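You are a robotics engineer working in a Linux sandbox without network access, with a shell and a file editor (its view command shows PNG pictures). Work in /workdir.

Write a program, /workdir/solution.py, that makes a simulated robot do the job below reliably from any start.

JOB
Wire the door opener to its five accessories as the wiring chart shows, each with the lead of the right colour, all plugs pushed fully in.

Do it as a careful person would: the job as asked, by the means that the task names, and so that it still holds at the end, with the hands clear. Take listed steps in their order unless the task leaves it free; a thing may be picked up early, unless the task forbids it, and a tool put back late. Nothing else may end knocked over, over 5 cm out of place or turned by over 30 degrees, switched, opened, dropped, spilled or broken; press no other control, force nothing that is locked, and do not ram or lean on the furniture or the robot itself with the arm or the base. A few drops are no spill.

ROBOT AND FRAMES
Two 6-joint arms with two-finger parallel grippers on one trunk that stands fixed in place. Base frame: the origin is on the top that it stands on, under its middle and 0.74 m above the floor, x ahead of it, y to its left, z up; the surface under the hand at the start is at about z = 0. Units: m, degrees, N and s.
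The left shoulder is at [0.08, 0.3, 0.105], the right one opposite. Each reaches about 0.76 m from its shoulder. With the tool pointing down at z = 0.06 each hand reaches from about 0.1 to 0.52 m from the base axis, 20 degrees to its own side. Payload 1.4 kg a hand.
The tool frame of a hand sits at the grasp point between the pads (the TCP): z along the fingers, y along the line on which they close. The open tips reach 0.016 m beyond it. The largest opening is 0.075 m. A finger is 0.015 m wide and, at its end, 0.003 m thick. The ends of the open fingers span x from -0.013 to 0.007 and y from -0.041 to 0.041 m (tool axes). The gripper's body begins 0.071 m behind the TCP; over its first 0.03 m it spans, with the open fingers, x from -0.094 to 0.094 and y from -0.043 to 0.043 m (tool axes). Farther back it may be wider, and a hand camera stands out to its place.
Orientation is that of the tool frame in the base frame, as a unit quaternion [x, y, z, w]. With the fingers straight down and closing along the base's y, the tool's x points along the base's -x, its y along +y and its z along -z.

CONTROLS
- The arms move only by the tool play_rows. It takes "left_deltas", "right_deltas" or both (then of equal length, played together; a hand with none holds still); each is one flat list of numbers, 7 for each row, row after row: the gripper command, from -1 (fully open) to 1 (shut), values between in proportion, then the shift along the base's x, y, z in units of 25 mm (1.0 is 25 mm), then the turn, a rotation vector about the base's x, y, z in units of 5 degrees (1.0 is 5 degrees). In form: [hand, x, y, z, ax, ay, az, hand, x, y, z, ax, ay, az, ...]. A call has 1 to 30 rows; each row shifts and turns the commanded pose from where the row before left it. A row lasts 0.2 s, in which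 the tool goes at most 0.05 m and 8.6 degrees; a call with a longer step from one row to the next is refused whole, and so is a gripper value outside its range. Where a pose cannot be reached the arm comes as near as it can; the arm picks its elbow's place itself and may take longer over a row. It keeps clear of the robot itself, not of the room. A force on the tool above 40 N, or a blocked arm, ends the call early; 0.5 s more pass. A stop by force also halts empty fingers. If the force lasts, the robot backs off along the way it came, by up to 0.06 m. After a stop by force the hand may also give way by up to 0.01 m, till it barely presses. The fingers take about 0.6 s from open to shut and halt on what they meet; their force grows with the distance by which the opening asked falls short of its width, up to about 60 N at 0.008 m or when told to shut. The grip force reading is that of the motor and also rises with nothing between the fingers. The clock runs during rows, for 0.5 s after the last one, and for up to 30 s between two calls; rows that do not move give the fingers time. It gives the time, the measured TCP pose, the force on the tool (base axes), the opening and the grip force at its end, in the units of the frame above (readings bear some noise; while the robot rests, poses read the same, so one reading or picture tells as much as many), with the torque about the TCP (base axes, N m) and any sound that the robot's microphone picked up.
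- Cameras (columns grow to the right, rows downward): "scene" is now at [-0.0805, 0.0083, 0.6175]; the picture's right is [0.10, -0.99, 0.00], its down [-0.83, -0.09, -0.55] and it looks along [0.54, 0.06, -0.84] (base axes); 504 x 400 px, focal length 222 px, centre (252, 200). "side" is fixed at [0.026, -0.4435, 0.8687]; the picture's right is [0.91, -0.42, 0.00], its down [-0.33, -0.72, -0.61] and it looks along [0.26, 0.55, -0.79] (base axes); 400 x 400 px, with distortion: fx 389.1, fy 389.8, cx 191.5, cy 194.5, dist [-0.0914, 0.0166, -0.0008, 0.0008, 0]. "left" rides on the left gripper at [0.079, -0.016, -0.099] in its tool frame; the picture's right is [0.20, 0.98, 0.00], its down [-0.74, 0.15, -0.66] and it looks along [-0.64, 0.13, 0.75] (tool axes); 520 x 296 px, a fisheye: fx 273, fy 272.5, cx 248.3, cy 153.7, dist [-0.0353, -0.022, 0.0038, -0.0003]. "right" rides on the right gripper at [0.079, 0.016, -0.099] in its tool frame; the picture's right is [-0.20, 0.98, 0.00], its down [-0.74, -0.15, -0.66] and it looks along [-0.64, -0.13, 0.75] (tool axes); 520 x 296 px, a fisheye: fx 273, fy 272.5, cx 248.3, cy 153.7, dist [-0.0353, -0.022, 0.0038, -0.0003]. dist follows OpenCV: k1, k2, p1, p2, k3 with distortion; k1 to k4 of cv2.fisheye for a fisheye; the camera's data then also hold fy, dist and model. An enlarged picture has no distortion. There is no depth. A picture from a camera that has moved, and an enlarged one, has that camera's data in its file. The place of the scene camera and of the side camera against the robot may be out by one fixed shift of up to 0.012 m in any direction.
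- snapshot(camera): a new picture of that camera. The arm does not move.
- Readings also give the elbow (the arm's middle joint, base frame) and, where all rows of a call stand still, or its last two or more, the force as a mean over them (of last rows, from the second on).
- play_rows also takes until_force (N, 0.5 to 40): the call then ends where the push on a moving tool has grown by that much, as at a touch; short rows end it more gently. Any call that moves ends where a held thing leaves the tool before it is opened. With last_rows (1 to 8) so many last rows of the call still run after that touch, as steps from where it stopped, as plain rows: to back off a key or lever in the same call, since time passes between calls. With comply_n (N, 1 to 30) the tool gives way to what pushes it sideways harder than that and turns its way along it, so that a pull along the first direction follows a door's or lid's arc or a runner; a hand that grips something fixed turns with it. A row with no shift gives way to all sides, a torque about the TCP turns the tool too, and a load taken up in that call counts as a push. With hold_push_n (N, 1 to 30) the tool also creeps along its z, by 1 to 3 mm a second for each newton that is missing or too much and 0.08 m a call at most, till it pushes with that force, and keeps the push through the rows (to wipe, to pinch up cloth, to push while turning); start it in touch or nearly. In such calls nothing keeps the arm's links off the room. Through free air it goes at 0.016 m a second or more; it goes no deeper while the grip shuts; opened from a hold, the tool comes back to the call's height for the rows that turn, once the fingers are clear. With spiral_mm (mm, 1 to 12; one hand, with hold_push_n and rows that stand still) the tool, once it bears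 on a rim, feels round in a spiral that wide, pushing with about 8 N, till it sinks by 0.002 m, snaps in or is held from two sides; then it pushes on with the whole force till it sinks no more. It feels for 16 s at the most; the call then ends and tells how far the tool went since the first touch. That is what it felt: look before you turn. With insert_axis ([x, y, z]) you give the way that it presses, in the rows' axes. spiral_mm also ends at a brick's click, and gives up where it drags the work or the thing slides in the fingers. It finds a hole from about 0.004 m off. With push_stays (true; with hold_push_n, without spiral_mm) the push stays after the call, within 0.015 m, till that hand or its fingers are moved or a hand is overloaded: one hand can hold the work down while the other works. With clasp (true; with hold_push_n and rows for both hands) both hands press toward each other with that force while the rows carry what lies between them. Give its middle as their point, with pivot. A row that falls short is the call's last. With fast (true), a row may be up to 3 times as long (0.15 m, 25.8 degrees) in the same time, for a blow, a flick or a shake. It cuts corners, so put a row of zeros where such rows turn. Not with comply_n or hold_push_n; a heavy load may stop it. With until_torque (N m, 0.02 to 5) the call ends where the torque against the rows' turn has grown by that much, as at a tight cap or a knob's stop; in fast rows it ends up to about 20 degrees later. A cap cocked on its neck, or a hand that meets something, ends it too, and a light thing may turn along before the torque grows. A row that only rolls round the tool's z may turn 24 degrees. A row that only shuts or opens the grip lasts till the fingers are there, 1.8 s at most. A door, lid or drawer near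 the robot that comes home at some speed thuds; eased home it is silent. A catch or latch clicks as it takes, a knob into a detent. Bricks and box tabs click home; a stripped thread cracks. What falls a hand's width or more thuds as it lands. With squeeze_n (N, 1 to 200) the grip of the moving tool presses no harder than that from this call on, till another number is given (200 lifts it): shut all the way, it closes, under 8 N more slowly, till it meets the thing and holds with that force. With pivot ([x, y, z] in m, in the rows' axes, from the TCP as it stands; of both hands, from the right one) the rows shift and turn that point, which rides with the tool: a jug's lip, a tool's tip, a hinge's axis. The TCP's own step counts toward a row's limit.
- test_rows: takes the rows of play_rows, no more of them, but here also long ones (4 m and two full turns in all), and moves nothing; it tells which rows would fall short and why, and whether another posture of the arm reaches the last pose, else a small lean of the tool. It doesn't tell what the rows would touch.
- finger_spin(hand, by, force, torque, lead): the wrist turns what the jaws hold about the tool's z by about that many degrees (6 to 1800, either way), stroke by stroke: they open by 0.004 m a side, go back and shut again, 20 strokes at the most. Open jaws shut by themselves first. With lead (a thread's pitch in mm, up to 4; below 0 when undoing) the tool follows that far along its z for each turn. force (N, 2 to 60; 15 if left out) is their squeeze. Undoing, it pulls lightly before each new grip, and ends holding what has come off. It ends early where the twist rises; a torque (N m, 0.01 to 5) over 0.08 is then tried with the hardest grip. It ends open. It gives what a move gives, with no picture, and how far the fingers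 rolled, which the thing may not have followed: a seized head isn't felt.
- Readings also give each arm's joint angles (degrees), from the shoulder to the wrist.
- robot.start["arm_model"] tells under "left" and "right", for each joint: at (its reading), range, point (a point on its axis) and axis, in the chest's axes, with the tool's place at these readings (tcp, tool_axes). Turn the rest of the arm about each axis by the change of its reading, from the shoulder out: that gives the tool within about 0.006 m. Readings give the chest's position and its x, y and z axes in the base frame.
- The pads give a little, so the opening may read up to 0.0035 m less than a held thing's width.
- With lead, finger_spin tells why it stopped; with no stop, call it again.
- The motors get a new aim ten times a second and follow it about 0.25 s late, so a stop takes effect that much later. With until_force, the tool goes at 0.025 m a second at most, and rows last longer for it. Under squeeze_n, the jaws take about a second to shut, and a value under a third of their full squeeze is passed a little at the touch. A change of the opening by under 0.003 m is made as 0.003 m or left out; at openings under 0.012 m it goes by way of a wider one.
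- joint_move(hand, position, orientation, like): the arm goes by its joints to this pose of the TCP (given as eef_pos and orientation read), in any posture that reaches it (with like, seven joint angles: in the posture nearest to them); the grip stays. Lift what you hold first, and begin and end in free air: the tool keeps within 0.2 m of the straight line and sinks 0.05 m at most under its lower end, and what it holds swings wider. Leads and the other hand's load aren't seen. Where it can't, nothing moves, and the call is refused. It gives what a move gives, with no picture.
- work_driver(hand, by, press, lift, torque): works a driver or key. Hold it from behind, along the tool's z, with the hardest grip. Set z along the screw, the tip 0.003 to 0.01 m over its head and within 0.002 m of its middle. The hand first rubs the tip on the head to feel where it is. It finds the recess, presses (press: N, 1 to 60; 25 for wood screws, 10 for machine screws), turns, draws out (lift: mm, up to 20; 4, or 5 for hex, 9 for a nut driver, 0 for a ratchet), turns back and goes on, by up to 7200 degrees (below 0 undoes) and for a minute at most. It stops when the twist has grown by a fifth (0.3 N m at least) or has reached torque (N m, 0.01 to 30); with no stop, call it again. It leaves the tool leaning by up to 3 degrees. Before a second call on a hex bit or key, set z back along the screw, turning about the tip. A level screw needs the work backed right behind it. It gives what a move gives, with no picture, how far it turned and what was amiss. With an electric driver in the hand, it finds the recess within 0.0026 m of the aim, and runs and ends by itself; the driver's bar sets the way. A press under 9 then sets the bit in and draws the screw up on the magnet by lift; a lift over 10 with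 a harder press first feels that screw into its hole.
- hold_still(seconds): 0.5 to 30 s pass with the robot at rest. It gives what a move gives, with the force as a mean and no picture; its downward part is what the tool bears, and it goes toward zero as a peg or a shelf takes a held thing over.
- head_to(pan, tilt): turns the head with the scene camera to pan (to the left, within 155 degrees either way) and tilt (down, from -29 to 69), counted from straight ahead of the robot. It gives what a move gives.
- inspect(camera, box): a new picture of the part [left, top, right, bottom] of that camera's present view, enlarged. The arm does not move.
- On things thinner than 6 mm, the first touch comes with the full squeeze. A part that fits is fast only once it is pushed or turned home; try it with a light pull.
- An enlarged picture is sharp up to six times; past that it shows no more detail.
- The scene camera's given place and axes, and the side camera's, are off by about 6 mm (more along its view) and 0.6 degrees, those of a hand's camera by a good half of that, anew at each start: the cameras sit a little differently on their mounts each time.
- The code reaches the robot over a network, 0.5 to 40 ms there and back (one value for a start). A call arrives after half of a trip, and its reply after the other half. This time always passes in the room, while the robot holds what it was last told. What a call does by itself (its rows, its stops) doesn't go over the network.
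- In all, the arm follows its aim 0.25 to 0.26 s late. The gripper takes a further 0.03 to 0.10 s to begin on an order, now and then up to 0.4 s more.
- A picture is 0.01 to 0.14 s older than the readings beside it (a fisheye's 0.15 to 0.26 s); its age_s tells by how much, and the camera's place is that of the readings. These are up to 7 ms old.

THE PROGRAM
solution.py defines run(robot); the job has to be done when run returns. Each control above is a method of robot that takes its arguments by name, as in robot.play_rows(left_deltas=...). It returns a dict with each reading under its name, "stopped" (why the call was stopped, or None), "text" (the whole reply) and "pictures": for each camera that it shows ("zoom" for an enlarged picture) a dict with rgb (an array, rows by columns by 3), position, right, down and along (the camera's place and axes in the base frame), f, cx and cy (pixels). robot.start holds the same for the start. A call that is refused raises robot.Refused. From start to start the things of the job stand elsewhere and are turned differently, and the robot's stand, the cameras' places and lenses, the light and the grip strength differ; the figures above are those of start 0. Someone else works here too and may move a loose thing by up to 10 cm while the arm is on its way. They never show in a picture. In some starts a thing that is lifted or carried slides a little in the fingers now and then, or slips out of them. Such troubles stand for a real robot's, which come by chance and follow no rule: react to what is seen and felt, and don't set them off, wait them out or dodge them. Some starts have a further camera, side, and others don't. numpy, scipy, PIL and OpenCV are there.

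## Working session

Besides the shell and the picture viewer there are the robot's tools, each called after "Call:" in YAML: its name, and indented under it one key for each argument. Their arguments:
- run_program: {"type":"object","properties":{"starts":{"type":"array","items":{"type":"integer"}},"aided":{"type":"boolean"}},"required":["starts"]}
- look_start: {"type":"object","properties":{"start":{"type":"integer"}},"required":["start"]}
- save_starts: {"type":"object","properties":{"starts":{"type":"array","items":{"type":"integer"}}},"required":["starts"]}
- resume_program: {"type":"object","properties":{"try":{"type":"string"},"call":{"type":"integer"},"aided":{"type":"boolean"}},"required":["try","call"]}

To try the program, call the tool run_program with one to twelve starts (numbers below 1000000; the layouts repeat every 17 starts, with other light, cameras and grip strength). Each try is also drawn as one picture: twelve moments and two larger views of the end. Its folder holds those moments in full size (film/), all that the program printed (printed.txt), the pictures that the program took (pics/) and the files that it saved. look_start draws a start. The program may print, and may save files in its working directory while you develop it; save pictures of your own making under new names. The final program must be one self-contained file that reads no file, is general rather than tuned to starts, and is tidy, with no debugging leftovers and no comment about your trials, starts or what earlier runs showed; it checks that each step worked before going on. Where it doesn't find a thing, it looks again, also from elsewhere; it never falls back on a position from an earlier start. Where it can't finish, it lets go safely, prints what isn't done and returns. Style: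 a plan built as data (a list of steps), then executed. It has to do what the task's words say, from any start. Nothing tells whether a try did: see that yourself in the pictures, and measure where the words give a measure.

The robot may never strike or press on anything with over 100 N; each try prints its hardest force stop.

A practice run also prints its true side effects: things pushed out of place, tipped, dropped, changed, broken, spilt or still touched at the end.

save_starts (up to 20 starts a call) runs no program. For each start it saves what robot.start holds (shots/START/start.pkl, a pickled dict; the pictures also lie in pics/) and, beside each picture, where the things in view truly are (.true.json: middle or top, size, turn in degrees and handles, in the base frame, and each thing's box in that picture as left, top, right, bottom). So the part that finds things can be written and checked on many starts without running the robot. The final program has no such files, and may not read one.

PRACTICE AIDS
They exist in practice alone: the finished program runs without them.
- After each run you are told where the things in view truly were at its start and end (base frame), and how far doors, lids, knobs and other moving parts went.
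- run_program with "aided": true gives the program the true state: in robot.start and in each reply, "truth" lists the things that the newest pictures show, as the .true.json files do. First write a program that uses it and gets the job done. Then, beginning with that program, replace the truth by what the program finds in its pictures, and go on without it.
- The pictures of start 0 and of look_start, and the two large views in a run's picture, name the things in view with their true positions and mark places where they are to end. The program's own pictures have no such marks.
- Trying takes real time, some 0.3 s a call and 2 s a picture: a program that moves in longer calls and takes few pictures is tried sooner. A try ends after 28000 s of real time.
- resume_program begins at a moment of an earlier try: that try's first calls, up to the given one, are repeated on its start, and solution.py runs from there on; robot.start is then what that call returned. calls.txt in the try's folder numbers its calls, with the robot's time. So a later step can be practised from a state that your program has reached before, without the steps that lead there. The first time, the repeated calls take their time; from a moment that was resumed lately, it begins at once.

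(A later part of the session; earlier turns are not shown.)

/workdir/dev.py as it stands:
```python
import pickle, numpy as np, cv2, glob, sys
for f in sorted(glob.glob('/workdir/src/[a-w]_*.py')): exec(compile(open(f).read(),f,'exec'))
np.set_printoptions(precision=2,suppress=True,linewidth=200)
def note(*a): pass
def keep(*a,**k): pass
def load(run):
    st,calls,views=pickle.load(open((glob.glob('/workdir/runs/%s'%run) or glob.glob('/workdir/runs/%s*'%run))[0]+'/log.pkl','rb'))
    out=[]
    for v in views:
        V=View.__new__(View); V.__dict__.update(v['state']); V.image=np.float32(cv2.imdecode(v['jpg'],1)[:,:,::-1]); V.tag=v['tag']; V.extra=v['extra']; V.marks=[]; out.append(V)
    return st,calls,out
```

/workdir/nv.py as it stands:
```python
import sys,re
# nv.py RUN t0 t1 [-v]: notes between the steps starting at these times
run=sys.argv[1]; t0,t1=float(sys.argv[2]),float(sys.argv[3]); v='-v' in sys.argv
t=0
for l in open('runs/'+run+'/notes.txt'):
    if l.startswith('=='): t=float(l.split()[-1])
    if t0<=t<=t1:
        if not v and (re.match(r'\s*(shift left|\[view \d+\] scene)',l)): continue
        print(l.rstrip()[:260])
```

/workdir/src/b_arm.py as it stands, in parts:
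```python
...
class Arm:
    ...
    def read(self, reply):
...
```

```bash
cd /workdir && for s in 0 1 2 3; do echo "--- start $s"; grep -E "^(==|TROUBLE|STOP|-- )" runs/019_start$s/notes.txt | cut -c1-170 | awk '{k=$0; gsub(/[0-9.-]+/,"",k); if(k!=p) print; p=k}' | head -75; done
```

```text
--- start 0
== get the left arm ready 0.00
== get the right arm ready 7.60
== read the chart and find the sockets 15.00
== make room for the red lead 16.10
-- shift purple [361.3  29.6   7.5] left [30.0  0.0] [187.5 -37.5   7.5] 30.00 0.06
== plug in one end of the red lead 53.10
-- ends port 4 0.02 False WALL BUTTON 0.00 False
-- connect red WALL BUTTON right
STOP right stopped in row 8 (right hand): the arm was blocked; the commanded pose is now the measured one [ 387.8 -126.4   61.3] [ 1.2  0.7 -3.1] False
== plug in the other end of the red lead 99.80
-- ends port 4 0 False
-- connect red port 4 right
== make room for the orange lead 149.40
== plug in one end of the orange lead 149.40
-- ends port 6 0.00 False BACKUP BATTERY 0.00 False
-- connect orange BACKUP BATTERY right
STOP right stopped in row 8 (right hand): the arm was blocked; the commanded pose is now the measured one [ 384.8 -304.9   60.3] [ 0.4  1.0 -2.6] False
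== plug in the other end of the orange lead 194.90
-- ends port 6 0 False
-- connect orange port 6 right
TROUBLE the orange plug does not show between the fingers
== plug in the other end of the orange lead 234.90
-- ends port 6 0 False
-- connect orange port 6 right
== make room for the purple lead 285.40
== plug in one end of the purple lead 285.40
-- ends port 5 0.03 False KEYPAD 0.12 False
-- shift purple [300.1  95.3   7.5] left [30.0  0.0] [350.0  62.5   7.5] 0.00 0.07
-- ends port 5 0.02 False KEYPAD 0.09 False
-- connect purple port 5 left
TROUBLE the pin did not find the hole of port 5
== plug in one end of the purple lead 425.90
-- finish port 5
TROUBLE the purple plug is not where it was seen
== plug in one end of the purple lead 439.80
-- finish port 5
TROUBLE the purple plug is not where it was seen
== plug in the other end of the purple lead 453.00
-- finish port 5
TROUBLE the purple plug is not where it was seen
== plug in the other end of the purple lead 466.80
-- finish port 5
-- ends KEYPAD 0 False
-- shift purple [187.8 -80.2   7.5] left [30.0  0.0] [ 262.5 -175.0    7.5] 0.00 0.06
-- ends KEYPAD 0 False
-- connect purple KEYPAD right
STOP right stopped in row 5 (right hand): the arm was blocked; the commanded pose is now the measured one [ 381.9 -213.6   59.6] [ 0.6  0.7 -1.7] False
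== make room for the white lead 576.30
== plug in one end of the white lead 576.30
-- ends BEAM RECEIVER 0.01 False port 1 0.00 False
-- connect white port 1 left
TROUBLE something keeps the hand from the white plug
== plug in one end of the white lead 599.50
-- ends BEAM RECEIVER 0.01 False port 1 0.00 True
-- draw white [321.1 203.4   7.5] left [15.0  0.0] [276.9 202.4   7.5] [-64.6  -6.8  -0.0]
STOP left None [185.9 203.9  48.3] [ 1.7 -0.2  4.0] True
TROUBLE the left arm could not make its move
STOP left None [185.8 203.9  48.2] [ 2.2 -0.1  3.0] True
STOP left None [185.8 203.9  48.2] [2.3 0.7 3.9] True
== plug in one end of the white lead 619.20
STOP left None [185.8 203.9  48.1] [ 2.6 -0.7  3.8] True
TROUBLE the left arm could not make its move
STOP left None [185.8 203.9  48.0] [ 1.8 -0.5  4.4] True
STOP left None [185.7 203.9  47.9] [2.0 0.2 3.7] True
== plug in the other end of the white lead 621.50
STOP left stopped in row 12 (left hand): the force on the tool passed its limit at 53 N (the readings are from after the stop); the commanded pose is now the measured one
TROUBLE the left arm could not make its move
STOP left None [185.3 203.4  98.1] [ 0.4 -0.5  3.3] True
STOP left stopped in row 19 (left hand): the force on the tool passed its limit at 49 N (the readings are from after the stop); the commanded pose is now the measured one
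== plug in the other end of the white lead 632.50
-- ends BEAM RECEIVER 0.01 False port 1 0.00 False
-- connect white BEAM RECEIVER left
TROUBLE something keeps the hand from the white plug
== plug in the other end of the white lead 658.80
-- ends BEAM RECEIVER 0.01 True port 1 0.00 False
--- start 1
== get the left arm ready 0.00
== get the right arm ready 7.40
== read the chart and find the sockets 14.80
== make room for the white lead 15.80
-- shift yellow [261.9  86.7   7.5] left [30.0  0.0] [275.0 237.5   7.5] 30.00 0.06
== plug in one end of the white lead 53.50
-- ends BEAM RECEIVER 0.01 False port 1 0.00 False
-- connect white port 1 left
STOP left stopped in row 5 (left hand): the arm was blocked; the commanded pose is now the measured one [384.8  95.7  60.7] [-1.1 -1.7 -1.8] False
== plug in the other end of the white lead 106.90
-- ends BEAM RECEIVER 0 False
-- connect white BEAM RECEIVER left
== make room for the red lead 148.70
-- shift purple [271.6 -15.1   7.5] left [30.0  0.0] [ 200.0 -100.0    7.5] 0.00 0.09
== plug in one end of the red lead 182.00
-- ends port 4 0.00 False WALL BUTTON 0.00 False
-- connect red WALL BUTTON right
== plug in the other end of the red lead 240.00
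-- ends port 4 0 False
-- connect red port 4 right
TROUBLE the pin did not find the hole of port 4
== plug in the other end of the red lead 354.20
-- ends port 4 0 False
-- connect red port 4 right
== make room for the purple lead 397.90
-- shift orange [ 333.9 -290.1    7.5] right [30.0  0.0] [ 312.5 -300.0    7.5] 0.00 -0.01
TROUBLE something keeps the hand from the orange plug
== make room for the purple lead 416.40
== plug in one end of the purple lead 416.40
-- ends port 5 0.00 False KEYPAD 0.09 False
-- connect purple port 5 right
TROUBLE the pin did not find the hole of port 5
== plug in one end of the purple lead 533.30
-- ends port 5 0.00 False KEYPAD 0.09 False
-- connect purple port 5 right
== plug in the other end of the purple lead 583.50
-- ends KEYPAD 0 False
-- shift purple [ 215.9 -152.6    7.5] right [3.0 0.0] [ 250.0 -200.0    7.5] 0.00 0.02
-- ends KEYPAD 0 False
-- connect purple KEYPAD right
STOP right stopped in row 5 (right hand): the arm was blocked; the commanded pose is now the measured one [ 382.1 -260.9   64.7] [-0.1 -0.2 -2.2] False
STOP right stopped in row 8 (right hand): the arm was blocked; the commanded pose is now the measured one [ 384.8 -262.3   64.6] [ 0.5 -0.5 -3.7] False
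== make room for the yellow lead 663.10
== plug in one end of the yellow lead 663.10
-- ends BEAM SENDER 0.10 True port 2 0.00 True
-- draw yellow [324.8 -10.7   7.5] left [15.0  0.0] [288.9  12.8   7.5] [-63.6  13.5  -0.0]
-- ends BEAM SENDER 0.08 True port 2 0.00 False
-- connect yellow port 2 left
== plug in the other end of the yellow lead 739.00
-- ends BEAM SENDER 0 True
-- draw yellow [307.2 173.0   7.5] right [15.0  0.0] [220.7 101.2   7.5] [-26.4 -59.4  -0.0]
-- ends BEAM SENDER 0 True
-- draw yellow [269.8 137.3   7.5] right [15.0  0.0] [226.7  77.1   7.5] [-32.5 -56.3  -0.0]
-- ends BEAM SENDER 0 True
-- draw yellow [277.1 119.8   7.5] right [15.0  0.0] [239.8  67.7   7.5] [-32.5 -56.3  -0.0]
-- ends BEAM SENDER 0 True
-- draw yellow [243.0  91.6   7.5] right [15.0  0.0] [231.4  49.0   7.5] [-13.5 -63.6  -0.0]
-- ends BEAM SENDER 0 False
-- shift yellow [219.8  47.8   7.5] left [-12.0 180.0] [262.5 237.5   7.5] 30.00 0.34
-- ends BEAM SENDER 0 False
-- connect yellow BEAM SENDER left
STOP left stopped in row 5 (left hand): the arm was blocked; the commanded pose is now the measured one [381.4 290.7  60.5] [ 1.0 -1.2 -1.2] False
STOP left stopped in row 8 (left hand): the arm was blocked; the commanded pose is now the measured one [384.0 290.5  61.0] [ 0.8  0.4 -3.3] False
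STOP left stopped in row 5 (left hand): the arm was blocked; the commanded pose is now the measured one [384.1 291.0  60.7] [-1.5 -0.6 -1.3] False
STOP left stopped in row 8 (left hand): the arm was blocked; the commanded pose is now the measured one [384.1 290.8  60.7] [ 0.0 -1.0 -1.8] False
STOP left stopped in row 8 (left hand): the arm was blocked; the commanded pose is now the measured one [387.0 290.9  60.2] [-1.0 -1.1 -0.7] False
== make room for the orange lead 942.40
== plug in one end of the orange lead 942.40
-- ends port 6 0.08 False BACKUP BATTERY 0.00 False
-- connect orange BACKUP BATTERY right
STOP right stopped in row 5 (right hand): the arm was blocked; the commanded pose is now the measured one [ 381.0 -357.3   67.2] [ 0.3  0.2 -2.1] False
STOP right stopped in row 8 (right hand): the arm was blocked; the commanded pose is now the measured one [ 383.0 -357.0   67.4] [ 0.2 -1.3 -1.0] False
== plug in the other end of the orange lead 989.90
-- ends port 6 0 False
-- connect orange port 6 right
--- start 2
== get the left arm ready 0.00
== get the right arm ready 7.40
== read the chart and find the sockets 14.70
== make room for the white lead 15.80
-- shift yellow [329.8 126.6   7.5] left [30.0  0.0] [362.5  50.0   7.5] 0.00 -0.00
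== plug in one end of the white lead 48.90
-- ends BEAM RECEIVER 0.13 False port 1 0.08 False
-- shift white [355.4 281.1   7.5] left [30.0  0.0] [362.5 137.5   7.5] 0.00 0.18
-- ends BEAM RECEIVER 0.00 False port 1 0.08 False
-- connect white BEAM RECEIVER left
STOP left stopped in row 8 (left hand): the arm was blocked; the commanded pose is now the measured one [386.7 195.0  57.9] [ 1.5 -1.3 -3.0] False
== plug in the other end of the white lead 118.00
-- ends port 1 0 False
-- connect white port 1 left
== make room for the yellow lead 161.50
== plug in one end of the yellow lead 161.50
-- ends BEAM SENDER 0.02 False port 2 0.00 False
-- connect yellow port 2 left
== plug in the other end of the yellow lead 219.10
-- ends BEAM SENDER 0 False
-- connect yellow BEAM SENDER left
STOP left stopped in row 5 (left hand): the arm was blocked; the commanded pose is now the measured one [381.3 292.0  59.8] [-0.2 -0.9 -1.5] False
STOP left stopped in row 8 (left hand): the force on the tool passed its limit at 40 N (the readings are from after the stop); the commanded pose is now the measured one 
== make room for the purple lead 266.80
-- shift orange [ 341.1 -280.5    7.5] right [30.0  0.0] [ 312.5 -312.5    7.5] 0.00 -0.02
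STOP right None [ 268.3 -280.3  100.7] [ 0.0 -2.6  3.5] True
TROUBLE the right arm could not make its move
STOP right None [ 269.1 -280.0  101.9] [-0.4 -3.8  3.9] True
STOP right None [ 270.0 -280.8  100.6] [0.1 0.9 3.4] True
== make room for the purple lead 293.20
STOP right None [ 271.2 -280.7  101.0] [0.8 0.8 4.8] True
TROUBLE the right arm could not make its move
STOP right None [ 273.2 -306.7  131.6] [-1.1  3.0 -4.2] True
== make room for the purple lead 296.00
STOP right None [ 272.0 -306.5  128.5] [-1.4  3.7 -4.5] True
TROUBLE the right arm could not make its move
STOP right None [ 272.0 -306.5  128.7] [-1.5  4.0 -4.9] True
== plug in one end of the purple lead 298.80
STOP right None [ 272.0 -306.6  128.9] [-2.3  3.1 -4.5] True
TROUBLE the right arm could not make its move
STOP right None [ 272.0 -306.6  128.9] [-1.7  3.3 -3.4] True
== plug in one end of the purple lead 301.60
STOP right None [ 272.0 -306.7  129.2] [-1.7  3.3 -4.4] True
TROUBLE the right arm could not make its move
STOP right None [ 272.0 -306.7  129.3] [-1.8  3.8 -4.3] True
== plug in one end of the purple lead 304.50
STOP right None [ 271.8 -306.8  129.8] [-0.9  2.7 -3.7] True
TROUBLE the right arm could not make its move
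STOP right None [ 271.9 -306.8  129.9] [-2.5  4.0 -4.1] True
== plug in the other end of the purple lead 307.30
STOP right None [ 271.9 -306.9  130.1] [-0.8  2.2 -3.2] True
TROUBLE the right arm could not make its move
STOP right None [ 271.9 -306.9  130.2] [-1.6  3.0 -3.8] True
== plug in the other end of the purple lead 310.10
STOP right None [ 272.1 -307.1  128.9] [-3.0  2.2 -3.7] True
TROUBLE the right arm could not make its move
STOP right None [ 272.1 -307.1  129.0] [-1.1  1.5 -3.3] True
== plug in the other end of the purple lead 312.90
STOP right None [ 272.1 -307.1  129.2] [-1.5  0.4 -3.5] True
TROUBLE the right arm could not make its move
STOP right None [ 272.1 -307.0  129.2] [-1.2  1.4 -4.2] True
== make room for the red lead 315.70
STOP right None [ 272.1 -307.1  129.4] [-2.1  0.7 -2.9] True
TROUBLE the right arm could not make its move
STOP right None [ 272.1 -307.1  129.5] [-2.1  0.5 -3.5] True
== make room for the red lead 318.50
STOP right None [ 272.1 -307.1  129.7] [-1.7  1.2 -3.6] True
TROUBLE the right arm could not make its move
STOP right None [ 272.1 -307.1  129.7] [-1.7  1.9 -3.0] True
== make room for the red lead 321.30
STOP right None [ 272.2 -307.3  130.0] [-1.9  1.1 -2.5] True
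TROUBLE the right arm could not make its move
STOP right None [ 272.2 -307.3  130.1] [-1.1  1.4 -3.4] True
== plug in one end of the red lead 324.10
STOP right None [ 272.2 -307.3  130.2] [-0.2  1.0 -3.4] True
--- start 3
== get the left arm ready 0.00
== get the right arm ready 7.40
== read the chart and find the sockets 15.00
== make room for the red lead 16.20
-- shift purple [338.3 -67.4   7.5] right [30.0  0.0] [ 187.5 -125.0    7.5] 0.00 0.05
== plug in one end of the red lead 53.00
-- ends port 4 0.00 False WALL BUTTON 0.00 False
-- connect red WALL BUTTON right
STOP right stopped in row 5 (right hand): the arm was blocked; the commanded pose is now the measured one [ 384.3 -228.2   64.1] [-0.5  0.4 -1.7] False
STOP right stopped in row 8 (right hand): the arm was blocked; the commanded pose is now the measured one [ 389.2 -228.5   64.0] [ 0.4  0.6 -3.5] False
== plug in the other end of the red lead 96.00
-- ends port 4 0 False
-- connect red port 4 right
TROUBLE another cable lies across the red plug
== plug in the other end of the red lead 127.10
-- ends port 4 0 True
-- draw red [ 356.3 -177.5    7.5] right [15.0  0.0] [ 313.5 -166.3    7.5] [-63.6  13.5  -0.0]
-- ends port 4 0 False
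-- connect red port 4 right
== make room for the orange lead 197.40
== plug in one end of the orange lead 197.40
-- ends port 6 0.08 False BACKUP BATTERY 0.00 False
-- connect orange BACKUP BATTERY right
STOP right stopped in row 5 (right hand): the arm was blocked; the commanded pose is now the measured one [ 380.3 -408.4   62.4] [-0.2 -0.2 -1.6] False
STOP right stopped in row 8 (right hand): the arm was blocked; the commanded pose is now the measured one [ 382.4 -408.6   62.9] [ 0.0 -0.7 -2.2] False
== plug in the other end of the orange lead 243.70
-- ends port 6 0 False
-- connect orange port 6 right
TROUBLE the orange plug does not show between the fingers
== plug in the other end of the orange lead 287.10
-- ends port 6 0 False
-- connect orange port 6 right
TROUBLE the orange plug does not show between the fingers
== plug in the other end of the orange lead 327.90
-- ends port 6 0 False
-- connect orange port 6 right
== make room for the purple lead 374.90
== plug in one end of the purple lead 374.90
-- ends port 5 0.01 False KEYPAD 0.11 False
-- connect purple port 5 right
== plug in the other end of the purple lead 424.00
-- ends KEYPAD 0 False
-- shift purple [ 213.5 -196.0    7.5] left [30.0  0.0] [ 212.5 -200.0    7.5] 0.00 0.00
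TROUBLE something keeps the hand from the purple plug
== plug in the other end of the purple lead 451.10
-- ends KEYPAD 0 True
-- draw purple [ 213.5 -195.9    7.5] left [15.0  0.0] [ 197.9 -154.7    7.5] [-32.5  56.3  -0.0]
TROUBLE the fingers missed the cable
== plug in the other end of the purple lead 475.10
-- ends KEYPAD 0 False
-- shift purple [ 213.5 -195.9    7.5] left [30.0  0.0] [ 212.5 -200.0    7.5] 0.00 0.00
TROUBLE the left arm cannot carry the purple plug there
== make room for the white lead 510.90
== plug in one end of the white lead 510.90
-- ends BEAM RECEIVER 0.16 False port 1 0.10 False
-- shift white [366.0 269.4   7.5] left [30.0  0.0] [350.0 125.0   7.5] 0.00 0.19
-- ends BEAM RECEIVER 0.01 False port 1 0.10 False
-- connect white BEAM RECEIVER left
TROUBLE the white plug is not where it was seen
== plug in one end of the white lead 559.00
-- ends BEAM RECEIVER 0.01 True port 1 0.10 False
-- draw white [329.3 364.2   7.5] left [15.0  0.0] [298.2 332.7   7.5] [-43.5 -48.3  -0.0]
STOP left None [221.5 262.8  82.1] [18.6 -6.1 12.3] True
TROUBLE the left arm could not make its move
STOP left None [217.5 268.4  61.5] [10.8 -6.3  8.3] True
== plug in one end of the white lead 578.80
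-- ends BEAM RECEIVER 0.02 False port 1 0.08 False
-- connect white BEAM RECEIVER left
STOP left None [115.9 449.0 336.0] [ 0.4 -0.7  3.7] True
TROUBLE the left arm could not make its move
== plug in the other end of the white lead 593.90
-- ends BEAM RECEIVER 0.02 True port 1 0.08 False
-- draw white [264.2 320.8   7.5] left [3.0 0.0] [234.6 287.9   7.5] [-43.5 -48.3  -0.0]
STOP left None [174.5 405.8 277.3] [0.1 0.2 4.4] True
TROUBLE the left arm could not make its move
```

```bash
cd /workdir && cat > e5.py <<'EOF'
from dev import *
import sys
for run in ['019_start0','019_start2','019_start3']:
    st,calls,views=pickle.load(open('runs/%s/log.pkl'%run,'rb'))
    n=0; last=-100
    for i,(name,k,r) in enumerate(calls):
        if 'out of reach' in r.get('text','') or 'passed its limit' in (r.get('stopped') or ''):
            if r['time']-last<1.5 and n>0: 
                continue
            last=r['time']; n+=1
            if n>9: break
            side='left' if 'left_deltas' in k else 'right'
            L=[l for l in r['text'].split('\n') if 'reach' in l or 'stopped' in l]
            print(run,i,r['time'],side,np.array(r[side+'_joint angles']),np.array(r[side+'_eef_pos'])*1000,len(k[side+'_deltas'])//7,[l[:330] for l in L])
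EOF
python3 e5.py
```

```text
019_start0 499 617.7 left [ 37.1 -72.6   0.  162.3  45.9  99.3  39. ] [185.9 203.9  48.3] 30 ["left hand out of reach, approached as far as the arm can: row 1 (row 1: the arm would meet the robot's body; short by 0.026 m and 5.0 degrees)"]
019_start0 501 619.2 left [ 37.2 -72.6   0.  162.3  45.9  99.3  39. ] [185.8 203.9  48.2] 30 ["left hand out of reach, approached as far as the arm can: row 1 (row 1: the arm would meet the robot's body; short by 0.029 m and 5.0 degrees)"]
019_start0 503 620.8 left [ 37.2 -72.6   0.  162.3  45.9  99.3  39. ] [185.8 203.9  48. ] 30 ["left hand out of reach, approached as far as the arm can: row 1 (row 1: the arm would meet the robot's body; short by 0.029 m and 5.0 degrees)"]
019_start0 505 624.5 left [ 36.6 -17.9   0.  143.2  50.3  98.5  38. ] [185.4 204.3  19.1] 30 ['stopped in row 12 (left hand): the force on the tool passed its limit at 53 N (the readings are from after the stop); the commanded pose is now the measured one']
019_start0 506 627.7 left [ 37.7 -87.2   0.  158.4  50.2  99.4  38.6] [185.3 203.4  98.1] 30 ['left hand out of reach, approached as far as the arm can: row 13 (row 13: joint 2 at its end (1 is at the shoulder); short by 0.004 m and 4.0 degrees)']
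019_start0 507 632.5 left [ 37.4   6.2   0.  126.4  62.3  98.9  37.6] [197.4 193.8  20.8] 30 ['stopped in row 19 (left hand): the force on the tool passed its limit at 49 N (the readings are from after the stop); the commanded pose is now the measured one']
019_start0 530 664.9 left [ 31.5 -87.1   0.  163.2  32.  106.7  27.3] [240.9 222.5 124. ] 27 ['left hand out of reach, approached as far as the arm can: row 22 (row 22: joint 2 at its end (1 is at the shoulder); short by 0.023 m and 5.0 degrees)']
019_start0 727 932.0 left [ 34.3 -87.1   0.  161.2  42.   96.6  28.5] [203.8 199.6 101.9] 30 ['left hand out of reach, approached as far as the arm can: row 8 (row 8: joint 2 at its end (1 is at the shoulder); short by 0.005 m and 4.0 degrees)']
019_start0 729 933.5 left [ 35.5 -87.2   0.  161.5  41.2  97.4  28.6] [204.8 197.6 103.4] 30 ['left hand out of reach, approached as far as the arm can: row 1 (row 1: joint 2 at its end (1 is at the shoulder); short by 0.001 m and 4.0 degrees)']
019_start2 220 257.8 left [  0.9  -3.9   0.  126.4  26.3  88.5  -1.9] [387.9 291.6  59.1] 8 ['stopped in row 8 (left hand): the force on the tool passed its limit at 40 N (the readings are from after the stop); the commanded pose is now the measured one']
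019_start2 246 291.6 right [  9.4 -87.2   0.  169.5  24.   95.6   2.1] [ 268.3 -280.3  100.7] 27 ['right hand out of reach, approached as far as the arm can: row 5 (row 5: joint 2 at its end (1 is at the shoulder); short by 0.008 m and 4.0 degrees)']
019_start2 248 293.2 right [  9.8 -87.4   0.  170.1  23.   96.4   2. ] [ 270.1 -280.8  100.6] 30 ['right hand out of reach, approached as far as the arm can: row 1 (row 1: joint 2 at its end (1 is at the shoulder); short by 0.003 m and 3.0 degrees)']
019_start2 250 295.1 right [  1.9 -81.    0.  163.3  23.4  95.1   1.1] [ 273.2 -306.7  131.6] 23 ["right hand out of reach, approached as far as the arm can: row 3 (row 3: the arm would meet the robot's body; short by 0.015 m and 3.0 degrees)"]
019_start2 252 296.9 right [  1.7 -80.8   0.  163.2  24.1  94.7   1.1] [ 272.1 -306.5  128.5] 20 ["right hand out of reach, approached as far as the arm can: row 2 (row 2: the arm would meet the robot's body; short by 0.025 m and 6.0 degrees)"]
019_start2 254 298.8 right [  1.7 -80.8   0.  163.2  24.1  94.7   1.1] [ 272.1 -306.5  128.8] 20 ["right hand out of reach, approached as far as the arm can: row 2 (row 2: the arm would meet the robot's body; short by 0.026 m and 6.0 degrees)"]
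019_start2 256 300.7 right [  1.7 -80.8   0.  163.1  24.1  94.7   1.1] [ 272.1 -306.6  128.9] 20 ["right hand out of reach, approached as far as the arm can: row 2 (row 2: the arm would meet the robot's body; short by 0.026 m and 6.0 degrees)"]
019_start2 258 302.6 right [  1.7 -80.8   0.  163.1  24.1  94.7   1.1] [ 272.1 -306.7  129.2] 20 ["right hand out of reach, approached as far as the arm can: row 2 (row 2: the arm would meet the robot's body; short by 0.025 m and 6.0 degrees)"]
019_start2 260 304.5 right [  1.7 -80.8   0.  163.1  24.2  94.7   1.1] [ 272.1 -306.7  129.4] 20 ["right hand out of reach, approached as far as the arm can: row 2 (row 2: the arm would meet the robot's body; short by 0.025 m and 6.0 degrees)"]
019_start3 454 577.0 left [ 20.8 -83.6   0.  161.   48.9 109.9  54.9] [221.5 262.8  82.1] 30 ['left hand out of reach, approached as far as the arm can: row 8 (row 8: joint 2 at its end (1 is at the shoulder); short by 0.005 m and 4.0 degrees)']
019_start3 456 578.8 left [ 22.3 -82.7   0.  163.6  49.8 112.6  56. ] [217.7 268.3  60.3] 30 ["left hand out of reach, approached as far as the arm can: row 1 (row 1: the arm would meet the robot's body; short by 0.003 m and 5.0 degrees)"]
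019_start3 462 589.8 left [-91.7 -64.    0.  113.9  51.5  70.3   6. ] [115.9 449.  336. ] 30 ["left hand out of reach, approached as far as the arm can: row 14 (row 14: the arm can't take that pose from this posture; short by 0.007 m and 1.0 degrees)"]
019_start3 468 599.1 left [-66.6 -72.    0.  126.5  50.6  71.4  13.9] [174.5 405.8 277.3] 30 ["left hand out of reach, approached as far as the arm can: row 16 (row 16: the arm can't take that pose from this posture; short by 0.012 m and 3.0 degrees)"]
019_start3 474 608.1 left [-75.1 -63.5   0.  112.5  53.6  81.    8.8] [130.5 438.  334.5] 30 ["left hand out of reach, approached as far as the arm can: row 14 (row 14: the arm can't take that pose from this posture; short by 0.009 m and 2.0 degrees)"]
019_start3 480 617.4 left [-59.3 -73.1   0.  126.8  50.   79.2  16.5] [172.6 404.8 278.5] 30 ["left hand out of reach, approached as far as the arm can: row 16 (row 16: the arm can't take that pose from this posture; short by 0.008 m and 2.0 degrees)"]
019_start3 659 848.3 left [-82.4 104.3   0.   42.6  57.5  91.5   1.1] [  98.7  617.6 -333.4] 30 ["left hand out of reach, approached as far as the arm can: row 17 (row 17: the arm would meet the robot's body; short by 0.016 m and 1.0 degrees)"]
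019_start3 661 850.0 left [-82.4 104.4   0.   43.3  57.   91.5   1.4] [  98.6  614.9 -335.2] 30 ["left hand out of reach, approached as far as the arm can: row 1 (row 1: the arm would meet the robot's body; short by 0.017 m and 2.0 degrees)"]
019_start3 663 851.6 left [-82.4 104.4   0.   43.2  57.1  91.7   1.5] [  98.4  615.3 -335.2] 30 ["left hand out of reach, approached as far as the arm can: row 1 (row 1: the arm would meet the robot's body; short by 0.025 m and 3.0 degrees)"]
```

```bash
cd /workdir && python3 nv.py 019_start0 285 440 | grep -vE "haul|view" | sed -n '10,140p' | cut -c1-200
```

```text
grip 14.30 [ 1.4  0.0 15.3] [ 0.0 -3.7  0.0] err [-2.4  1.6 -1.0]
   foreign 0.00
scan ['BACKUP BATTERY', 'WALL BUTTON', 'port 4', 'port 6'] | white [322.1 306.0] 12 [321.1 203.4] 0 | yellow [251.4 125.2] 12 [263.1  25.7] 0 | red | purple [343.6  68.1] -12 [223.1 -43.3] -24 | orang
-- ends port 5 0.02 False KEYPAD 0.09 False
-- connect purple port 5 left
sight port 5 [-4.9 -2.6  0.9] [-0.0 -0.2 -1.1] 1.00
find 0.93 [ 5.5 -0.2 -0.6] [343.7  76.2  11.4] [ -1.0   0.1 -12.4] 0.86
track [-2.6  1.0 -0.6] [ -1.1   0.1 -12.6] 0.94
track [ 1.5 -0.1  0.2] [ -1.0  -0.1 -12.5] 0.91
grip 14.10 [-7.5  0.0 20.2] [ 0.0 -0.6  0.0] err [ 1.0  0.7 -0.7]
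   foreign 0.01
   held [-6.5  0.3 21.0] [-0.1 -0.5  0.1] 0.83
   ring 1 [ 1.4 -4.2 -0.0] 0.46 tip [-31.1   4.0  -6.3] 360,-8,41/-2/-1
   held [-6.3  0.3 20.8] [-0.1 -0.5  0.2] 0.87
   ring 0 [-0.8  5.5 -0.6] 0.28 tip [-8.5 -6.1  3.0] 380,-16,49/-1/0
   held [-6.1  0.3 20.7] [-0.3 -0.6  0.1] 0.83
   ring 0 [-0.8  2.1 -1.4] 0.26 tip [-5.5 -0.9  0.9] 382,-9,45/0/0
   touch [ 4.5 -1.3  0.6] [-0.2  0.1  1.1] 392,-10,45/1/0
   pressed [ 7.5 -2.5  1.2] 396,-11,45/2/0
   tug [ 0.1  0.3 -0.6  0.8  0.0  0.4]
   MISS 5.50
   held [-6.2  0.3 20.8] [-0.1 -0.3  0.1] 0.87
   ring 0 [ 1.3 -3.5  1.6] 0.19 tip [-1.3 -0.9  2.1] 396,-11,45/3/1
   held [-6.2  0.4 20.8] [-0.1 -0.3  0.1] 0.86
   ring 0 [ 0.0 -0.1  0.1] 0.19 tip [-1.3 -0.9  2.1] 396,-11,45/3/1
   touch [1.4 1.5 0.9] [0.8 0.6 3.0] 396,-11,45/3/0
   pressed [1.6 0.4 1.3] 397,-11,45/3/-1
   tug [ 0.1  0.8 -1.4  1.7 -0.1  0.3]
   MISS -0.42
   held [-6.2  0.4 20.8] [ 0.0 -0.5  0.1] 0.86
   ring 0 [-0.0 -0.3 -0.1] 0.19 tip [-0.1 -1.0  2.1] 397,-11,45/4/0
   held [-6.2  0.4 20.8] [ 0.0 -0.4  0.1] 0.86
   ring 0 [-0.0 -0.2 -0.1] 0.19 tip [-0.2 -1.0  2.1] 397,-11,45/4/0
   touch [2.1 1.8 0.3] [3.9 1.2 3.7] 397,-11,45/4/0
   pressed [2.0 1.4 1.0] 397,-12,46/4/-2
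   tug [ 0.0  1.0 -1.8  2.0  0.0  0.2]
   MISS 0.03
   held [-6.1  0.3 20.7] [-0.1 -0.2  0.1] 0.87
   ring 0 [-0.1  0.3 -0.0] 0.19 tip [-0.5 -1.2  2.3] 397,-12,45/4/-1
   held [-6.2  0.3 20.8] [-0.1 -0.2  0.1] 0.87
   ring 0 [-0.2  0.3 -0.2] 0.19 tip [-0.3 -1.1  2.1] 397,-12,45/4/0
   touch [2.6 1.6 0.8] [6.1 2.1 4.2] 397,-12,45/4/-1
   pressed [2.5 1.7 1.1] 397,-12,46/4/-3
   tug [ 0.1  1.0 -1.8  2.0 -0.1  0.2]
   MISS 0.53
   held [-6.2  0.3 20.8] [-0.2 -0.2  0.2] 0.87
   ring 0 [-0.2  0.5 -0.0] 0.19 tip [-0.8 -1.4  2.3] 397,-12,46/4/-2
   held [-6.2  0.3 20.8] [-0.2 -0.2  0.2] 0.87
   ring 0 [-0.3  0.3 -0.3] 0.19 tip [-0.9 -1.4  2.3] 397,-12,46/4/-1
   touch [2.0 0.7 0.8] [9.7 3.2 4.6] 397,-12,46/4/-2
   pressed [ 0.9 -0.1  1.2] 397,-12,46/5/-3
   tug [ 0.1  1.2 -2.1  2.1  0.0  0.2]
   MISS -1.15
   held [-6.1  0.3 20.7] [-0.2 -0.1  0.3] 0.87
   ring 0 [-0.2  0.0 -0.3] 0.18 tip [ 0.3 -1.2  1.8] 397,-12,46/5/-2
   held [-6.1  0.3 20.8] [-0.2 -0.1  0.2] 0.87
   ring 0 [-0.2  0.0 -0.3] 0.18 tip [ 0.1 -1.3  1.8] 397,-12,46/4/-2
   touch [2.6 0.5 0.4] [14.0  4.1  5.0] 397,-12,46/5/-2
   pressed [2.6 2.6 1.3] 397,-12,46/5/-4
   tug [ 0.0  1.3 -2.3  1.9 -0.1  0.1]
   MISS 0.57
TROUBLE the pin did not find the hole of port 5
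== plug in one end of the purple lead 425.90
scan ['BACKUP BATTERY', 'WALL BUTTON', 'port 4', 'port 5', 'port 6'] | white [322.1 306.1] 12 [321.1 203.4] 0 | yellow [251.4 125.2] 12 [263.6  24.7] 0 | red | purple [188.5 -80.8] -59 | orange
-- finish port 5
find 0.69 [-1.9  1.8  2.1] [394.1  -4.7  49.7] [-7.9  5.0 -9.8] 0.42
TROUBLE the purple plug is not where it was seen
== plug in one end of the purple lead 439.80
scan ['BACKUP BATTERY', 'WALL BUTTON', 'port 4', 'port 5', 'port 6'] | white [322.1 306.1] 12 [321.2 203.4] 0 | yellow [251.4 125.2] 12 [263.6  24.7] 0 | red | purple [188.5 -80.8] -59 | orange
-- finish port 5
find 0.66 [ 2.4  1.6 -1.0] [398.4  -4.9  46.6] [-10.2   2.7 -10.4] 0.34
TROUBLE the purple plug is not where it was seen
```

```bash
cd /workdir && python3 nv.py 019_start1 240 240 | grep -vE "haul|view" | cut -c1-150 | head -48; echo; python3 nv.py 019_start1 416.4 416.4 | grep -vE "haul|view" | cut -c1-150 | head -48
```

```text
== plug in the other end of the red lead 240.00
-- ends port 4 0 False
-- connect red port 4 right
sight port 4 [-7.3  2.8 -4.7] [ 0.0 -0.6  2.6] 1.00 [-10.3   6.3 -27.4] [ -0.0 -13.7   3.3] 0.57 [-41.3  26.0  -9.6] [ 0.1 -7.6  1.0] 0.49
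find 0.91 [ 1.2 -0.5 -4.7] [359.5 -99.1  12.8] [ 4.3  0.1 -4.5] 0.92
track [-2.8 -2.2  0.0] [ 4.1 -0.2 -4.2] 0.94
track [ 1.0 -2.2 -0.7] [ 4.0 -1.0 -4.3] 0.95
track [-2.4 -1.2 -2.1] [ 3.7 -1.0 -4.3] 0.91
track [0.3 2.5 2.6] [ 3.9 -1.2 -4.0] 0.92
grip 14.20 [-7.0  0.0 17.2] [ 0.0 -1.7  0.0] err [-1.2  0.9  1.4]
   foreign 0.00
   held [-7.8 -0.3 17.1] [-0.3 -1.0  0.4] 0.81
   ring 1 [-0.8 -2.0  0.0] 1.00 tip [-24.7   4.5  -4.7] 364,-17,41/3/-2 400,-180,45/-1/-1
   held [-7.7 -0.3 17.0] [-0.2 -1.1  0.2] 0.82
   ring 0 [ 0.5 -2.3  1.5] 0.38 tip [-14.3   0.8  -1.2] 373,-19,46/2/-1 400,-180,45/-1/-1
   held [-7.7 -0.3 17.2] [-0.0 -1.1  0.2] 0.82
   ring 0 [-0.1 -0.6 -0.3] 0.29 tip [-4.6  1.4  0.1] 382,-18,47/1/-1 400,-180,45/-1/-1
   touch [5.3 0.9 1.5] [-0.1  0.8 -0.2] 391,-18,48/0/-1 400,-180,45/-1/-1
   pressed [3.6 2.2 2.5] 391,-18,49/0/-1 400,-180,45/-1/-1
   tug [ 0.1 -0.0 -0.7  3.0 -0.1  0.0]
   MISS 1.59
   held [-7.6 -0.3 17.0] [-0.1 -1.2  0.0] 0.80
   ring 0 [0.5 2.4 0.7] 0.33 tip [-11.3  -2.2  -2.4] 379,-22,45/1/-3 400,-180,45/-1/-1
   held [-7.7 -0.4 17.2] [ 0.0 -1.1  0.2] 0.82
   ring 0 [-0.8 -2.3 -1.4] 0.29 tip [-3.3  2.8  1.5] 384,-17,48/1/-2 400,-180,45/-1/-1
   touch [ 4.1 -1.4 -0.6] [-1.7  2.4 -0.4] 391,-20,46/0/-2 400,-180,45/-1/-1
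   pressed [ 6.3  1.0 -0.6] 395,-20,46/-1/-2 400,-180,45/-1/-1
   tug [ 0.1  0.3 -0.6  0.8  0.0 -0.0]
   MISS 4.28
   held [-7.6 -0.3 17.0] [-0.0 -0.8  0.0] 0.82
   ring 0 [0.6 2.1 0.8] 0.21 tip [-0.3  0.6  1.4] 395,-20,45/-1/-1 400,-180,45/-1/-1
   held [-7.6 -0.3 17.0] [-0.0 -0.8 -0.0] 0.82
   ring 0 [-0.1 -0.1 -0.2] 0.21 tip [-0.6  0.7  1.5] 395,-20,45/-1/0 400,-180,45/-1/-1
   touch [ 1.9 -2.8 -0.1] [-2.2  1.4 -0.9] 395,-20,45/-1/-1 400,-180,45/-1/-1
   pressed [ 2.0 -1.2  0.7] 395,-20,46/0/-1 400,-180,45/-1/-1
   tug [ 0.1  0.4 -0.6  0.8 -0.1  0.0]
   MISS -0.05
   held [-7.7 -0.3 17.0] [-0.0 -0.9 -0.1] 0.81
   ring 0 [0.2 0.5 0.4] 0.22 tip [-0.5  0.7  1.4] 395,-20,45/0/1 400,-180,45/-1/-1
   held [-7.7 -0.3 17.0] [ 0.1 -1.2  0.3] 0.80
   ring 0 [0.2 0.3 0.5] 0.03 tip [-18.4   0.6  -1.3] 376,-20,44/1/-2 400,-180,45/-1/0
   touch [-0.6 -3.2 -0.5] [-3.7  2.1 -0.3] 392,-20,46/0/-2 400,-180,45/-1/0
   pressed [ 1.5 -1.4 -0.1] 395,-20,46/0/-2 400,-180,45/-1/0
   tug [ 0.1  0.3 -0.5  0.7 -0.1  0.0]
   MISS -0.52
   held [-7.7 -0.3 17.1] [-0.0 -0.8 -0.0] 0.82
   ring 0 [-0.2  0.1 -0.4] 0.21 tip [0.1 0.6 1.2] 395,-20,45/0/0 400,-180,45/-1/0
   held [-7.7 -0.3 17.1] [ 0.1 -0.9 -0.1] 0.80

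== make room for the purple lead 416.40
scan ['BEAM RECEIVER', 'WALL BUTTON', 'port 1', 'port 4'] | white | yellow [308.0 214.1] 36 [330.9  17.4] -12 | red | purple [305.2  34.8] 0 [ 206.8 -
== plug in one end of the purple lead 416.40
-- ends port 5 0.00 False KEYPAD 0.09 False
-- connect purple port 5 right
sight port 5 [ 1.0 -0.5 -0.4] [ 0.0 -0.7  2.7] 1.00
find 0.89 [-2.5  1.7  0.4] [304.5  53.8  13.2] [4.5 1.5 8.0] 0.86
track [ 1.6 -4.2 -0.8] [4.5 1.6 8.1] 0.94
track [ 4.9  0.0 -0.9] [4.5 0.3 7.3] 0.94
track [-0.3 -0.6  0.3] [4.5 0.7 7.8] 0.95
grip 14.20 [-7.5 -0.0 19.0] [ 0.0 -1.0  0.0] err [ 0.3 -0.8  0.4]
   foreign 0.00
   slid? 0.00 0.78
   held [-10.7   0.4  15.5] [ 0.4 -3.1 -0.1] 0.78
   ring 1 [ 3.9 -1.4  1.7] 0.90 tip [-31.4   4.5  -4.9] 362,-55,40/4/2
   held [-10.6   0.3  15.5] [ 0.5 -3.3  0.0] 0.77
   ring 0 [-0.7 -4.0 -0.5] 0.46 tip [-14.7   6.7  -2.1] 377,-55,42/3/2
   held [-10.7   0.4  15.5] [ 0.5 -3.1  0.2] 0.70
   ring 0 [ 0.3 -0.7  1.1] 0.38 tip [-7.8  2.4 -2.0] 384,-58,43/2/2
   touch [-0.0  2.0 -1.5] [ 0.6 -0.5  0.1] 392,-57,46/3/13
   pressed [-2.4  5.5  1.1] 392,-57,48/3/13
   tug [ 0.1  0.0 -0.5  3.1 -0.1  0.1]
   MISS -4.37
   slid? 0.35 0.78
   held [-11.2   0.8  12.2] [  0.3 -12.3   0.3] 0.78
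   ring 0 [0.0 0.0 0.0] 0.00 tip [-9.2  3.4  9.8] 382,-60,52/3/12
   held [-11.3   0.8  12.4] [  0.3 -11.9   0.4] 0.73
   ring 0 [-0.6 -0.0 -1.6] 0.26 tip [-4.3  1.2  2.6] 385,-60,45/3/12
   touch [ 4.1 -1.0 -1.6] [-1.1 -7.1  0.1] 392,-61,41/1/10
   pressed [ 4.4  1.0 -1.1] 394,-61,41/1/10
   tug [ 0.2  0.1 -0.4  2.8 -0.4  0.0]
   MISS 2.45
   held [-11.2   0.3  12.7] [  0.4 -11.7   0.0] 0.76
   ring 0 [0.5 2.6 0.6] 0.33 tip [-10.6  -2.6  -2.0] 383,-64,40/1/9
   held [-11.3   0.3  12.8] [  0.4 -11.3  -0.0] 0.71
   ring 0 [-0.8 -2.3 -1.7] 0.33 tip [-2.0  2.2  0.3] 388,-58,42/1/9
   touch [ 1.4 -2.6 -4.1] [-2.0 -5.2 -0.3] 392,-62,38/0/9
   pressed [-0.7 -0.6 -3.0] 391,-62,39/0/9
   tug [ 0.1 -0.0 -0.2  2.6 -0.0  0.0]
   MISS -2.70
   held [-11.2   0.3  12.6] [  0.6 -11.7  -0.0] 0.70
   ring 0 [0.5 2.9 0.4] 0.28 tip [-12.0   0.3   3.9] 378,-61,46/2/8
   held [-11.1   0.3  12.7] [  0.4 -11.7   0.2] 0.75
   ring 0 [-0.4 -1.6 -1.0] 0.35 tip [-2.9  4.4  1.2] 385,-55,44/2/8
   touch [3.6 1.0 1.6] [-2.1 -5.1  0.3] 391,-58,44/1/9
   pressed [1.9 3.9 3.4] 391,-58,45/1/8
   tug [ 0.2  0.0 -0.3  3.0 -0.0  0.1]
   MISS -0.15
```

```bash
cd /workdir && cat > e6.py <<'EOF'
import re,sys,glob,numpy as np
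# per attempt: last look, touch, tug, outcome
for run in sys.argv[1:]:
  for d in sorted(glob.glob('runs/'+run+'*')):
    L=open(d+'/notes.txt').read().split('\n')
    cur=None
    for i,l in enumerate(L):
        if l.startswith('-- connect'): cur=l[11:]; n=0
        if l.startswith('   ring'): ring=l
        if l.startswith('   touch'):
            n+=1
            rest=[x for x in L[i+1:i+12] if not x.startswith('   shift') and 'STOP' not in x]
            pressed=next((x for x in rest if x.startswith('   pressed')),'')
            tug=next((x for x in rest[:4] if x.startswith('   tug')),'')
            f=lambda s: re.findall(r'\[([^\]]*)\]',s)
            tr=lambda s: [t for t in re.findall(r'(\d+,-?\d+,\d+/-?\d+/-?\d+)',s) if not re.match(r'(400|399|401),',t)][:1]
            print(d[-2:],cur[:22].ljust(22),cur.split()[-1][0],n,'tip',f(ring)[1].ljust(16),*tr(ring),'| touch',f(l)[0].ljust(15),*tr(l),'| pr',*tr(pressed),'| tug',f(tug)[0].split()[3] if tug else '-')
EOF
python3 e6.py 019
```

```text
t0 red WALL BUTTON right  r 1 tip -7.0 -0.9 -1.0   381,-131,46/1/0 | touch  4.0 -0.0 -0.8  392,-130,46/0/-2 | pr 395,-130,46/0/-2 | tug 0.1
t0 red port 4 right       r 1 tip -5.6 -0.7 -0.3   382,29,46/1/0 | touch  4.8  0.4 -0.5  392,30,46/0/-2 | pr 395,30,46/0/-2 | tug 0.1
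t0 orange BACKUP BATTERY  r 1 tip -4.9  0.8  0.4   384,-304,46/1/1 | touch  2.8 -0.1 -0.8  392,-305,45/0/0 | pr 395,-305,45/0/0 | tug 0.1
t0 orange port 6 right    r 1 tip -4.4  1.0  0.8   383,-49,47/0/1 | touch  4.4  0.5 -0.2  392,-50,46/-1/-1 | pr 395,-50,46/-1/-1 | tug 0.0
t0 purple port 5 left     l 1 tip -5.5 -0.9  0.9   382,-9,45/0/0 | touch  4.5 -1.3  0.6  392,-10,45/1/0 | pr 396,-11,45/2/0 | tug 0.8
t0 purple port 5 left     l 2 tip -1.3 -0.9  2.1   396,-11,45/3/1 | touch 1.4 1.5 0.9     396,-11,45/3/0 | pr 397,-11,45/3/-1 | tug 1.7
t0 purple port 5 left     l 3 tip -0.2 -1.0  2.1   397,-11,45/4/0 | touch 2.1 1.8 0.3     397,-11,45/4/0 | pr 397,-12,46/4/-2 | tug 2.0
t0 purple port 5 left     l 4 tip -0.3 -1.1  2.1   397,-12,45/4/0 | touch 2.6 1.6 0.8     397,-12,45/4/-1 | pr 397,-12,46/4/-3 | tug 2.0
t0 purple port 5 left     l 5 tip -0.9 -1.4  2.3   397,-12,46/4/-1 | touch 2.0 0.7 0.8     397,-12,46/4/-2 | pr 397,-12,46/5/-3 | tug 2.1
t0 purple port 5 left     l 6 tip  0.1 -1.3  1.8   397,-12,46/4/-2 | touch 2.6 0.5 0.4     397,-12,46/5/-2 | pr 397,-12,46/5/-4 | tug 1.9
t0 purple KEYPAD right    r 1 tip -6.1  0.6 -0.9   385,-215,45/1/0 | touch  1.6 -0.0 -1.0  392,-215,45/1/0 | pr 395,-215,45/1/0 | tug 0.2
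t0 yellow port 2 right    r 1 tip -7.4 -4.3 -1.7   378,107,46/1/3 | touch  5.2  1.9 -0.5  391,113,46/0/4 | pr 396,110,43/-1/6 | tug -0.4
t0 yellow BEAM SENDER lef l 1 tip -7.3  1.5 -0.5   384,341,43/0/3 | touch  0.9  0.7 -2.0  391,342,43/0/2 | pr 395,340,44/1/3 | tug 0.1
t0 yellow BEAM SENDER lef l 1 tip -5.4 -0.5  1.2   384,339,46/1/2 | touch  3.1 -1.2 -1.0  392,340,45/0/0 | pr 395,340,45/0/1 | tug 0.1
t1 white port 1 left      l 1 tip -5.1 -0.7  2.0   384,99,48/-1/1 | touch  2.7  0.4 -2.7  391,100,44/0/2 | pr 395,100,44/1/3 | tug 0.1
t1 white BEAM RECEIVER le l 1 tip -5.0  0.2  0.8   384,195,45/-1/3 | touch  2.6  0.5 -1.3  391,195,44/0/3 | pr 398,195,44/0/4 | tug 0.1
t1 red WALL BUTTON right  r 1 tip -3.5  0.8  2.7   388,-173,51/1/-1 | touch  0.3  0.2 -4.0  391,-173,45/1/-2 | pr 391,-173,46/0/-3 | tug 2.6
t1 red WALL BUTTON right  r 2 tip -2.9  3.3  2.4   384,-177,50/0/-3 | touch  5.3 -0.8 -0.8  392,-180,47/-1/-5 | pr 395,-180,47/-1/-5 | tug 0.1
t1 red port 4 right       r 1 tip -4.6  1.4  0.1   382,-18,47/1/-1 | touch 5.3 0.9 1.5     391,-18,48/0/-1 | pr 391,-18,49/0/-1 | tug 3.0
t1 red port 4 right       r 2 tip -3.3  2.8  1.5   384,-17,48/1/-2 | touch  4.1 -1.4 -0.6  391,-20,46/0/-2 | pr 395,-20,46/-1/-2 | tug 0.8
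t1 red port 4 right       r 3 tip -0.6  0.7  1.5   395,-20,45/-1/0 | touch  1.9 -2.8 -0.1  395,-20,45/-1/-1 | pr 395,-20,46/0/-1 | tug 0.8
t1 red port 4 right       r 4 tip -18.4   0.6  -1.3 376,-20,44/1/-2 | touch -0.6 -3.2 -0.5  392,-20,46/0/-2 | pr 395,-20,46/0/-2 | tug 0.7
t1 red port 4 right       r 5 tip -14.8   4.7   2.4 378,-18,47/2/-2 | touch -0.2  1.9 -3.1  391,-15,44/1/-3 | pr 391,-15,50/1/-3 | tug 3.4
t1 red port 4 right       r 6 tip -2.5  1.2  2.1   385,-19,50/1/-5 | touch 4.7 0.5 1.2     392,-19,49/0/-4 | pr 395,-20,47/0/-5 | tug 1.2
t1 red port 4 right       r 1 tip -5.3  0.1 -0.6   381,-20,46/1/-1 | touch  3.7 -1.8 -1.6  390,-20,45/0/-1 | pr 395,-20,46/-1/-2 | tug 0.6
t1 purple port 5 right    r 1 tip -7.8  2.4 -2.0   384,-58,43/2/2 | touch -0.0  2.0 -1.5  392,-57,46/3/13 | pr 392,-57,48/3/13 | tug 3.1
t1 purple port 5 right    r 2 tip -4.3  1.2  2.6   385,-60,45/3/12 | touch  4.1 -1.0 -1.6  392,-61,41/1/10 | pr 394,-61,41/1/10 | tug 2.8
t1 purple port 5 right    r 3 tip -2.0  2.2  0.3   388,-58,42/1/9 | touch  1.4 -2.6 -4.1  392,-62,38/0/9 | pr 391,-62,39/0/9 | tug 2.6
t1 purple port 5 right    r 4 tip -2.9  4.4  1.2   385,-55,44/2/8 | touch 3.6 1.0 1.6     391,-58,44/1/9 | pr 391,-58,45/1/8 | tug 3.0
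t1 purple port 5 right    r 5 tip -5.3  5.3  2.1   382,-55,45/2/7 | touch  4.6 -0.7 -1.5  392,-60,42/-1/7 | pr 394,-60,42/-1/7 | tug 3.1
t1 purple port 5 right    r 6 tip -3.9 -1.3  1.1   388,-60,46/0/6 | touch  1.2 -2.0 -2.1  392,-60,43/-1/5 | pr 395,-60,43/-1/5 | tug 1.1
t1 purple port 5 right    r 1 tip -7.4  0.9 -0.8   381,-59,45/1/0 | touch  4.3 -0.2 -0.9  392,-58,45/0/0 | pr 395,-60,45/-1/0 | tug 0.5
t1 purple KEYPAD right    r 1 tip -5.2  0.2  0.3   383,-264,48/1/-1 | touch  3.7  0.4 -1.5  392,-263,46/1/-1 | pr 394,-265,46/0/-1 | tug 0.1
t1 yellow port 2 left     l 1 tip -6.0  0.8 -0.6   383,61,44/0/3 | touch  2.9 -1.7  0.5  392,58,45/1/3 | pr 395,59,44/2/3 | tug 0.1
t1 yellow BEAM SENDER lef l 1 tip -7.8 -1.0 -2.7   383,289,42/-1/2 | touch  1.8 -0.1 -1.1  392,290,44/-1/2 | pr 395,290,44/-1/3 | tug 0.1
t1 orange BACKUP BATTERY  r 1 tip -5.4 -2.2  0.6   384,-357,46/-1/1 | touch  2.6 -0.3 -1.3  392,-355,45/0/0 | pr 394,-355,45/0/1 | tug 0.1
t1 orange port 6 right    r 1 tip -5.2  2.6  1.3   385,-98,47/0/1 | touch  2.4 -0.9 -0.2  392,-100,45/-1/0 | pr 395,-100,45/-1/1 | tug 0.1
t2 white BEAM RECEIVER le l 1 tip -6.9  1.2 -0.8   384,196,44/0/3 | touch  2.7  0.8 -0.9  393,195,44/0/2 | pr 397,195,44/0/2 | tug 0.1
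t2 white port 1 left      l 1 tip -5.2  0.2  0.6   385,100,45/0/2 | touch  2.3  0.7 -0.6  393,100,44/0/2 | pr 396,100,44/0/2 | tug 0.0
t2 yellow port 2 left     l 1 tip -6.3  1.0 -0.9   385,57,48/0/3 | touch  0.9  0.3 -0.3  391,56,48/1/3 | pr 391,56,48/1/3 | tug 1.3
t2 yellow port 2 left     l 2 tip -3.3 -0.5  1.2   385,60,47/0/3 | touch 4.3 0.1 0.1     393,60,45/1/-1 | pr 396,60,45/1/0 | tug 0.1
t2 yellow BEAM SENDER lef l 1 tip -6.7 -0.1 -1.0   387,290,42/0/2 | touch -1.0 -0.5  0.3  393,290,45/0/1 | pr 394,290,45/0/1 | tug 0.1
t3 red WALL BUTTON right  r 1 tip -6.2  0.3 -0.2   382,-230,46/1/0 | touch  3.9  0.3 -0.3  392,-230,46/0/-3 | pr 396,-230,46/0/-2 | tug 0.1
t3 red port 4 right       r 1 tip -6.4 -1.3 -1.3   381,-71,45/1/1 | touch 4.8 0.5 0.0     392,-69,46/0/1 | pr 395,-70,46/0/-2 | tug 0.1
t3 orange BACKUP BATTERY  r 1 tip -5.6 -3.1  0.6   384,-408,45/-1/1 | touch  2.4  0.6 -0.8  392,-405,45/0/1 | pr 395,-405,45/0/1 | tug 0.1
t3 orange port 6 right    r 1 tip -5.0  0.4  1.0   386,-150,46/1/2 | touch  2.1 -0.0 -0.1  393,-150,45/0/-1 | pr 397,-150,45/0/0 | tug 0.0
t3 purple port 5 right    r 1 tip -5.4 -0.1 -0.5   384,-110,45/1/0 | touch  3.0 -0.2 -0.1  392,-110,46/0/-2 | pr 396,-110,45/0/-1 | tug 0.1
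t3 yellow port 2 right    r 1 tip -5.7 -0.1  2.1   383,10,47/1/2 | touch  3.4 -0.4 -2.0  392,10,44/0/2 | pr 395,10,44/-1/2 | tug 0.1
t3 yellow BEAM SENDER lef l 1 tip -4.9  0.7  0.4   386,241,44/-1/3 | touch  1.9  0.6 -0.0  393,240,44/-1/3 | pr 395,240,44/-1/3 | tug 0.1
```

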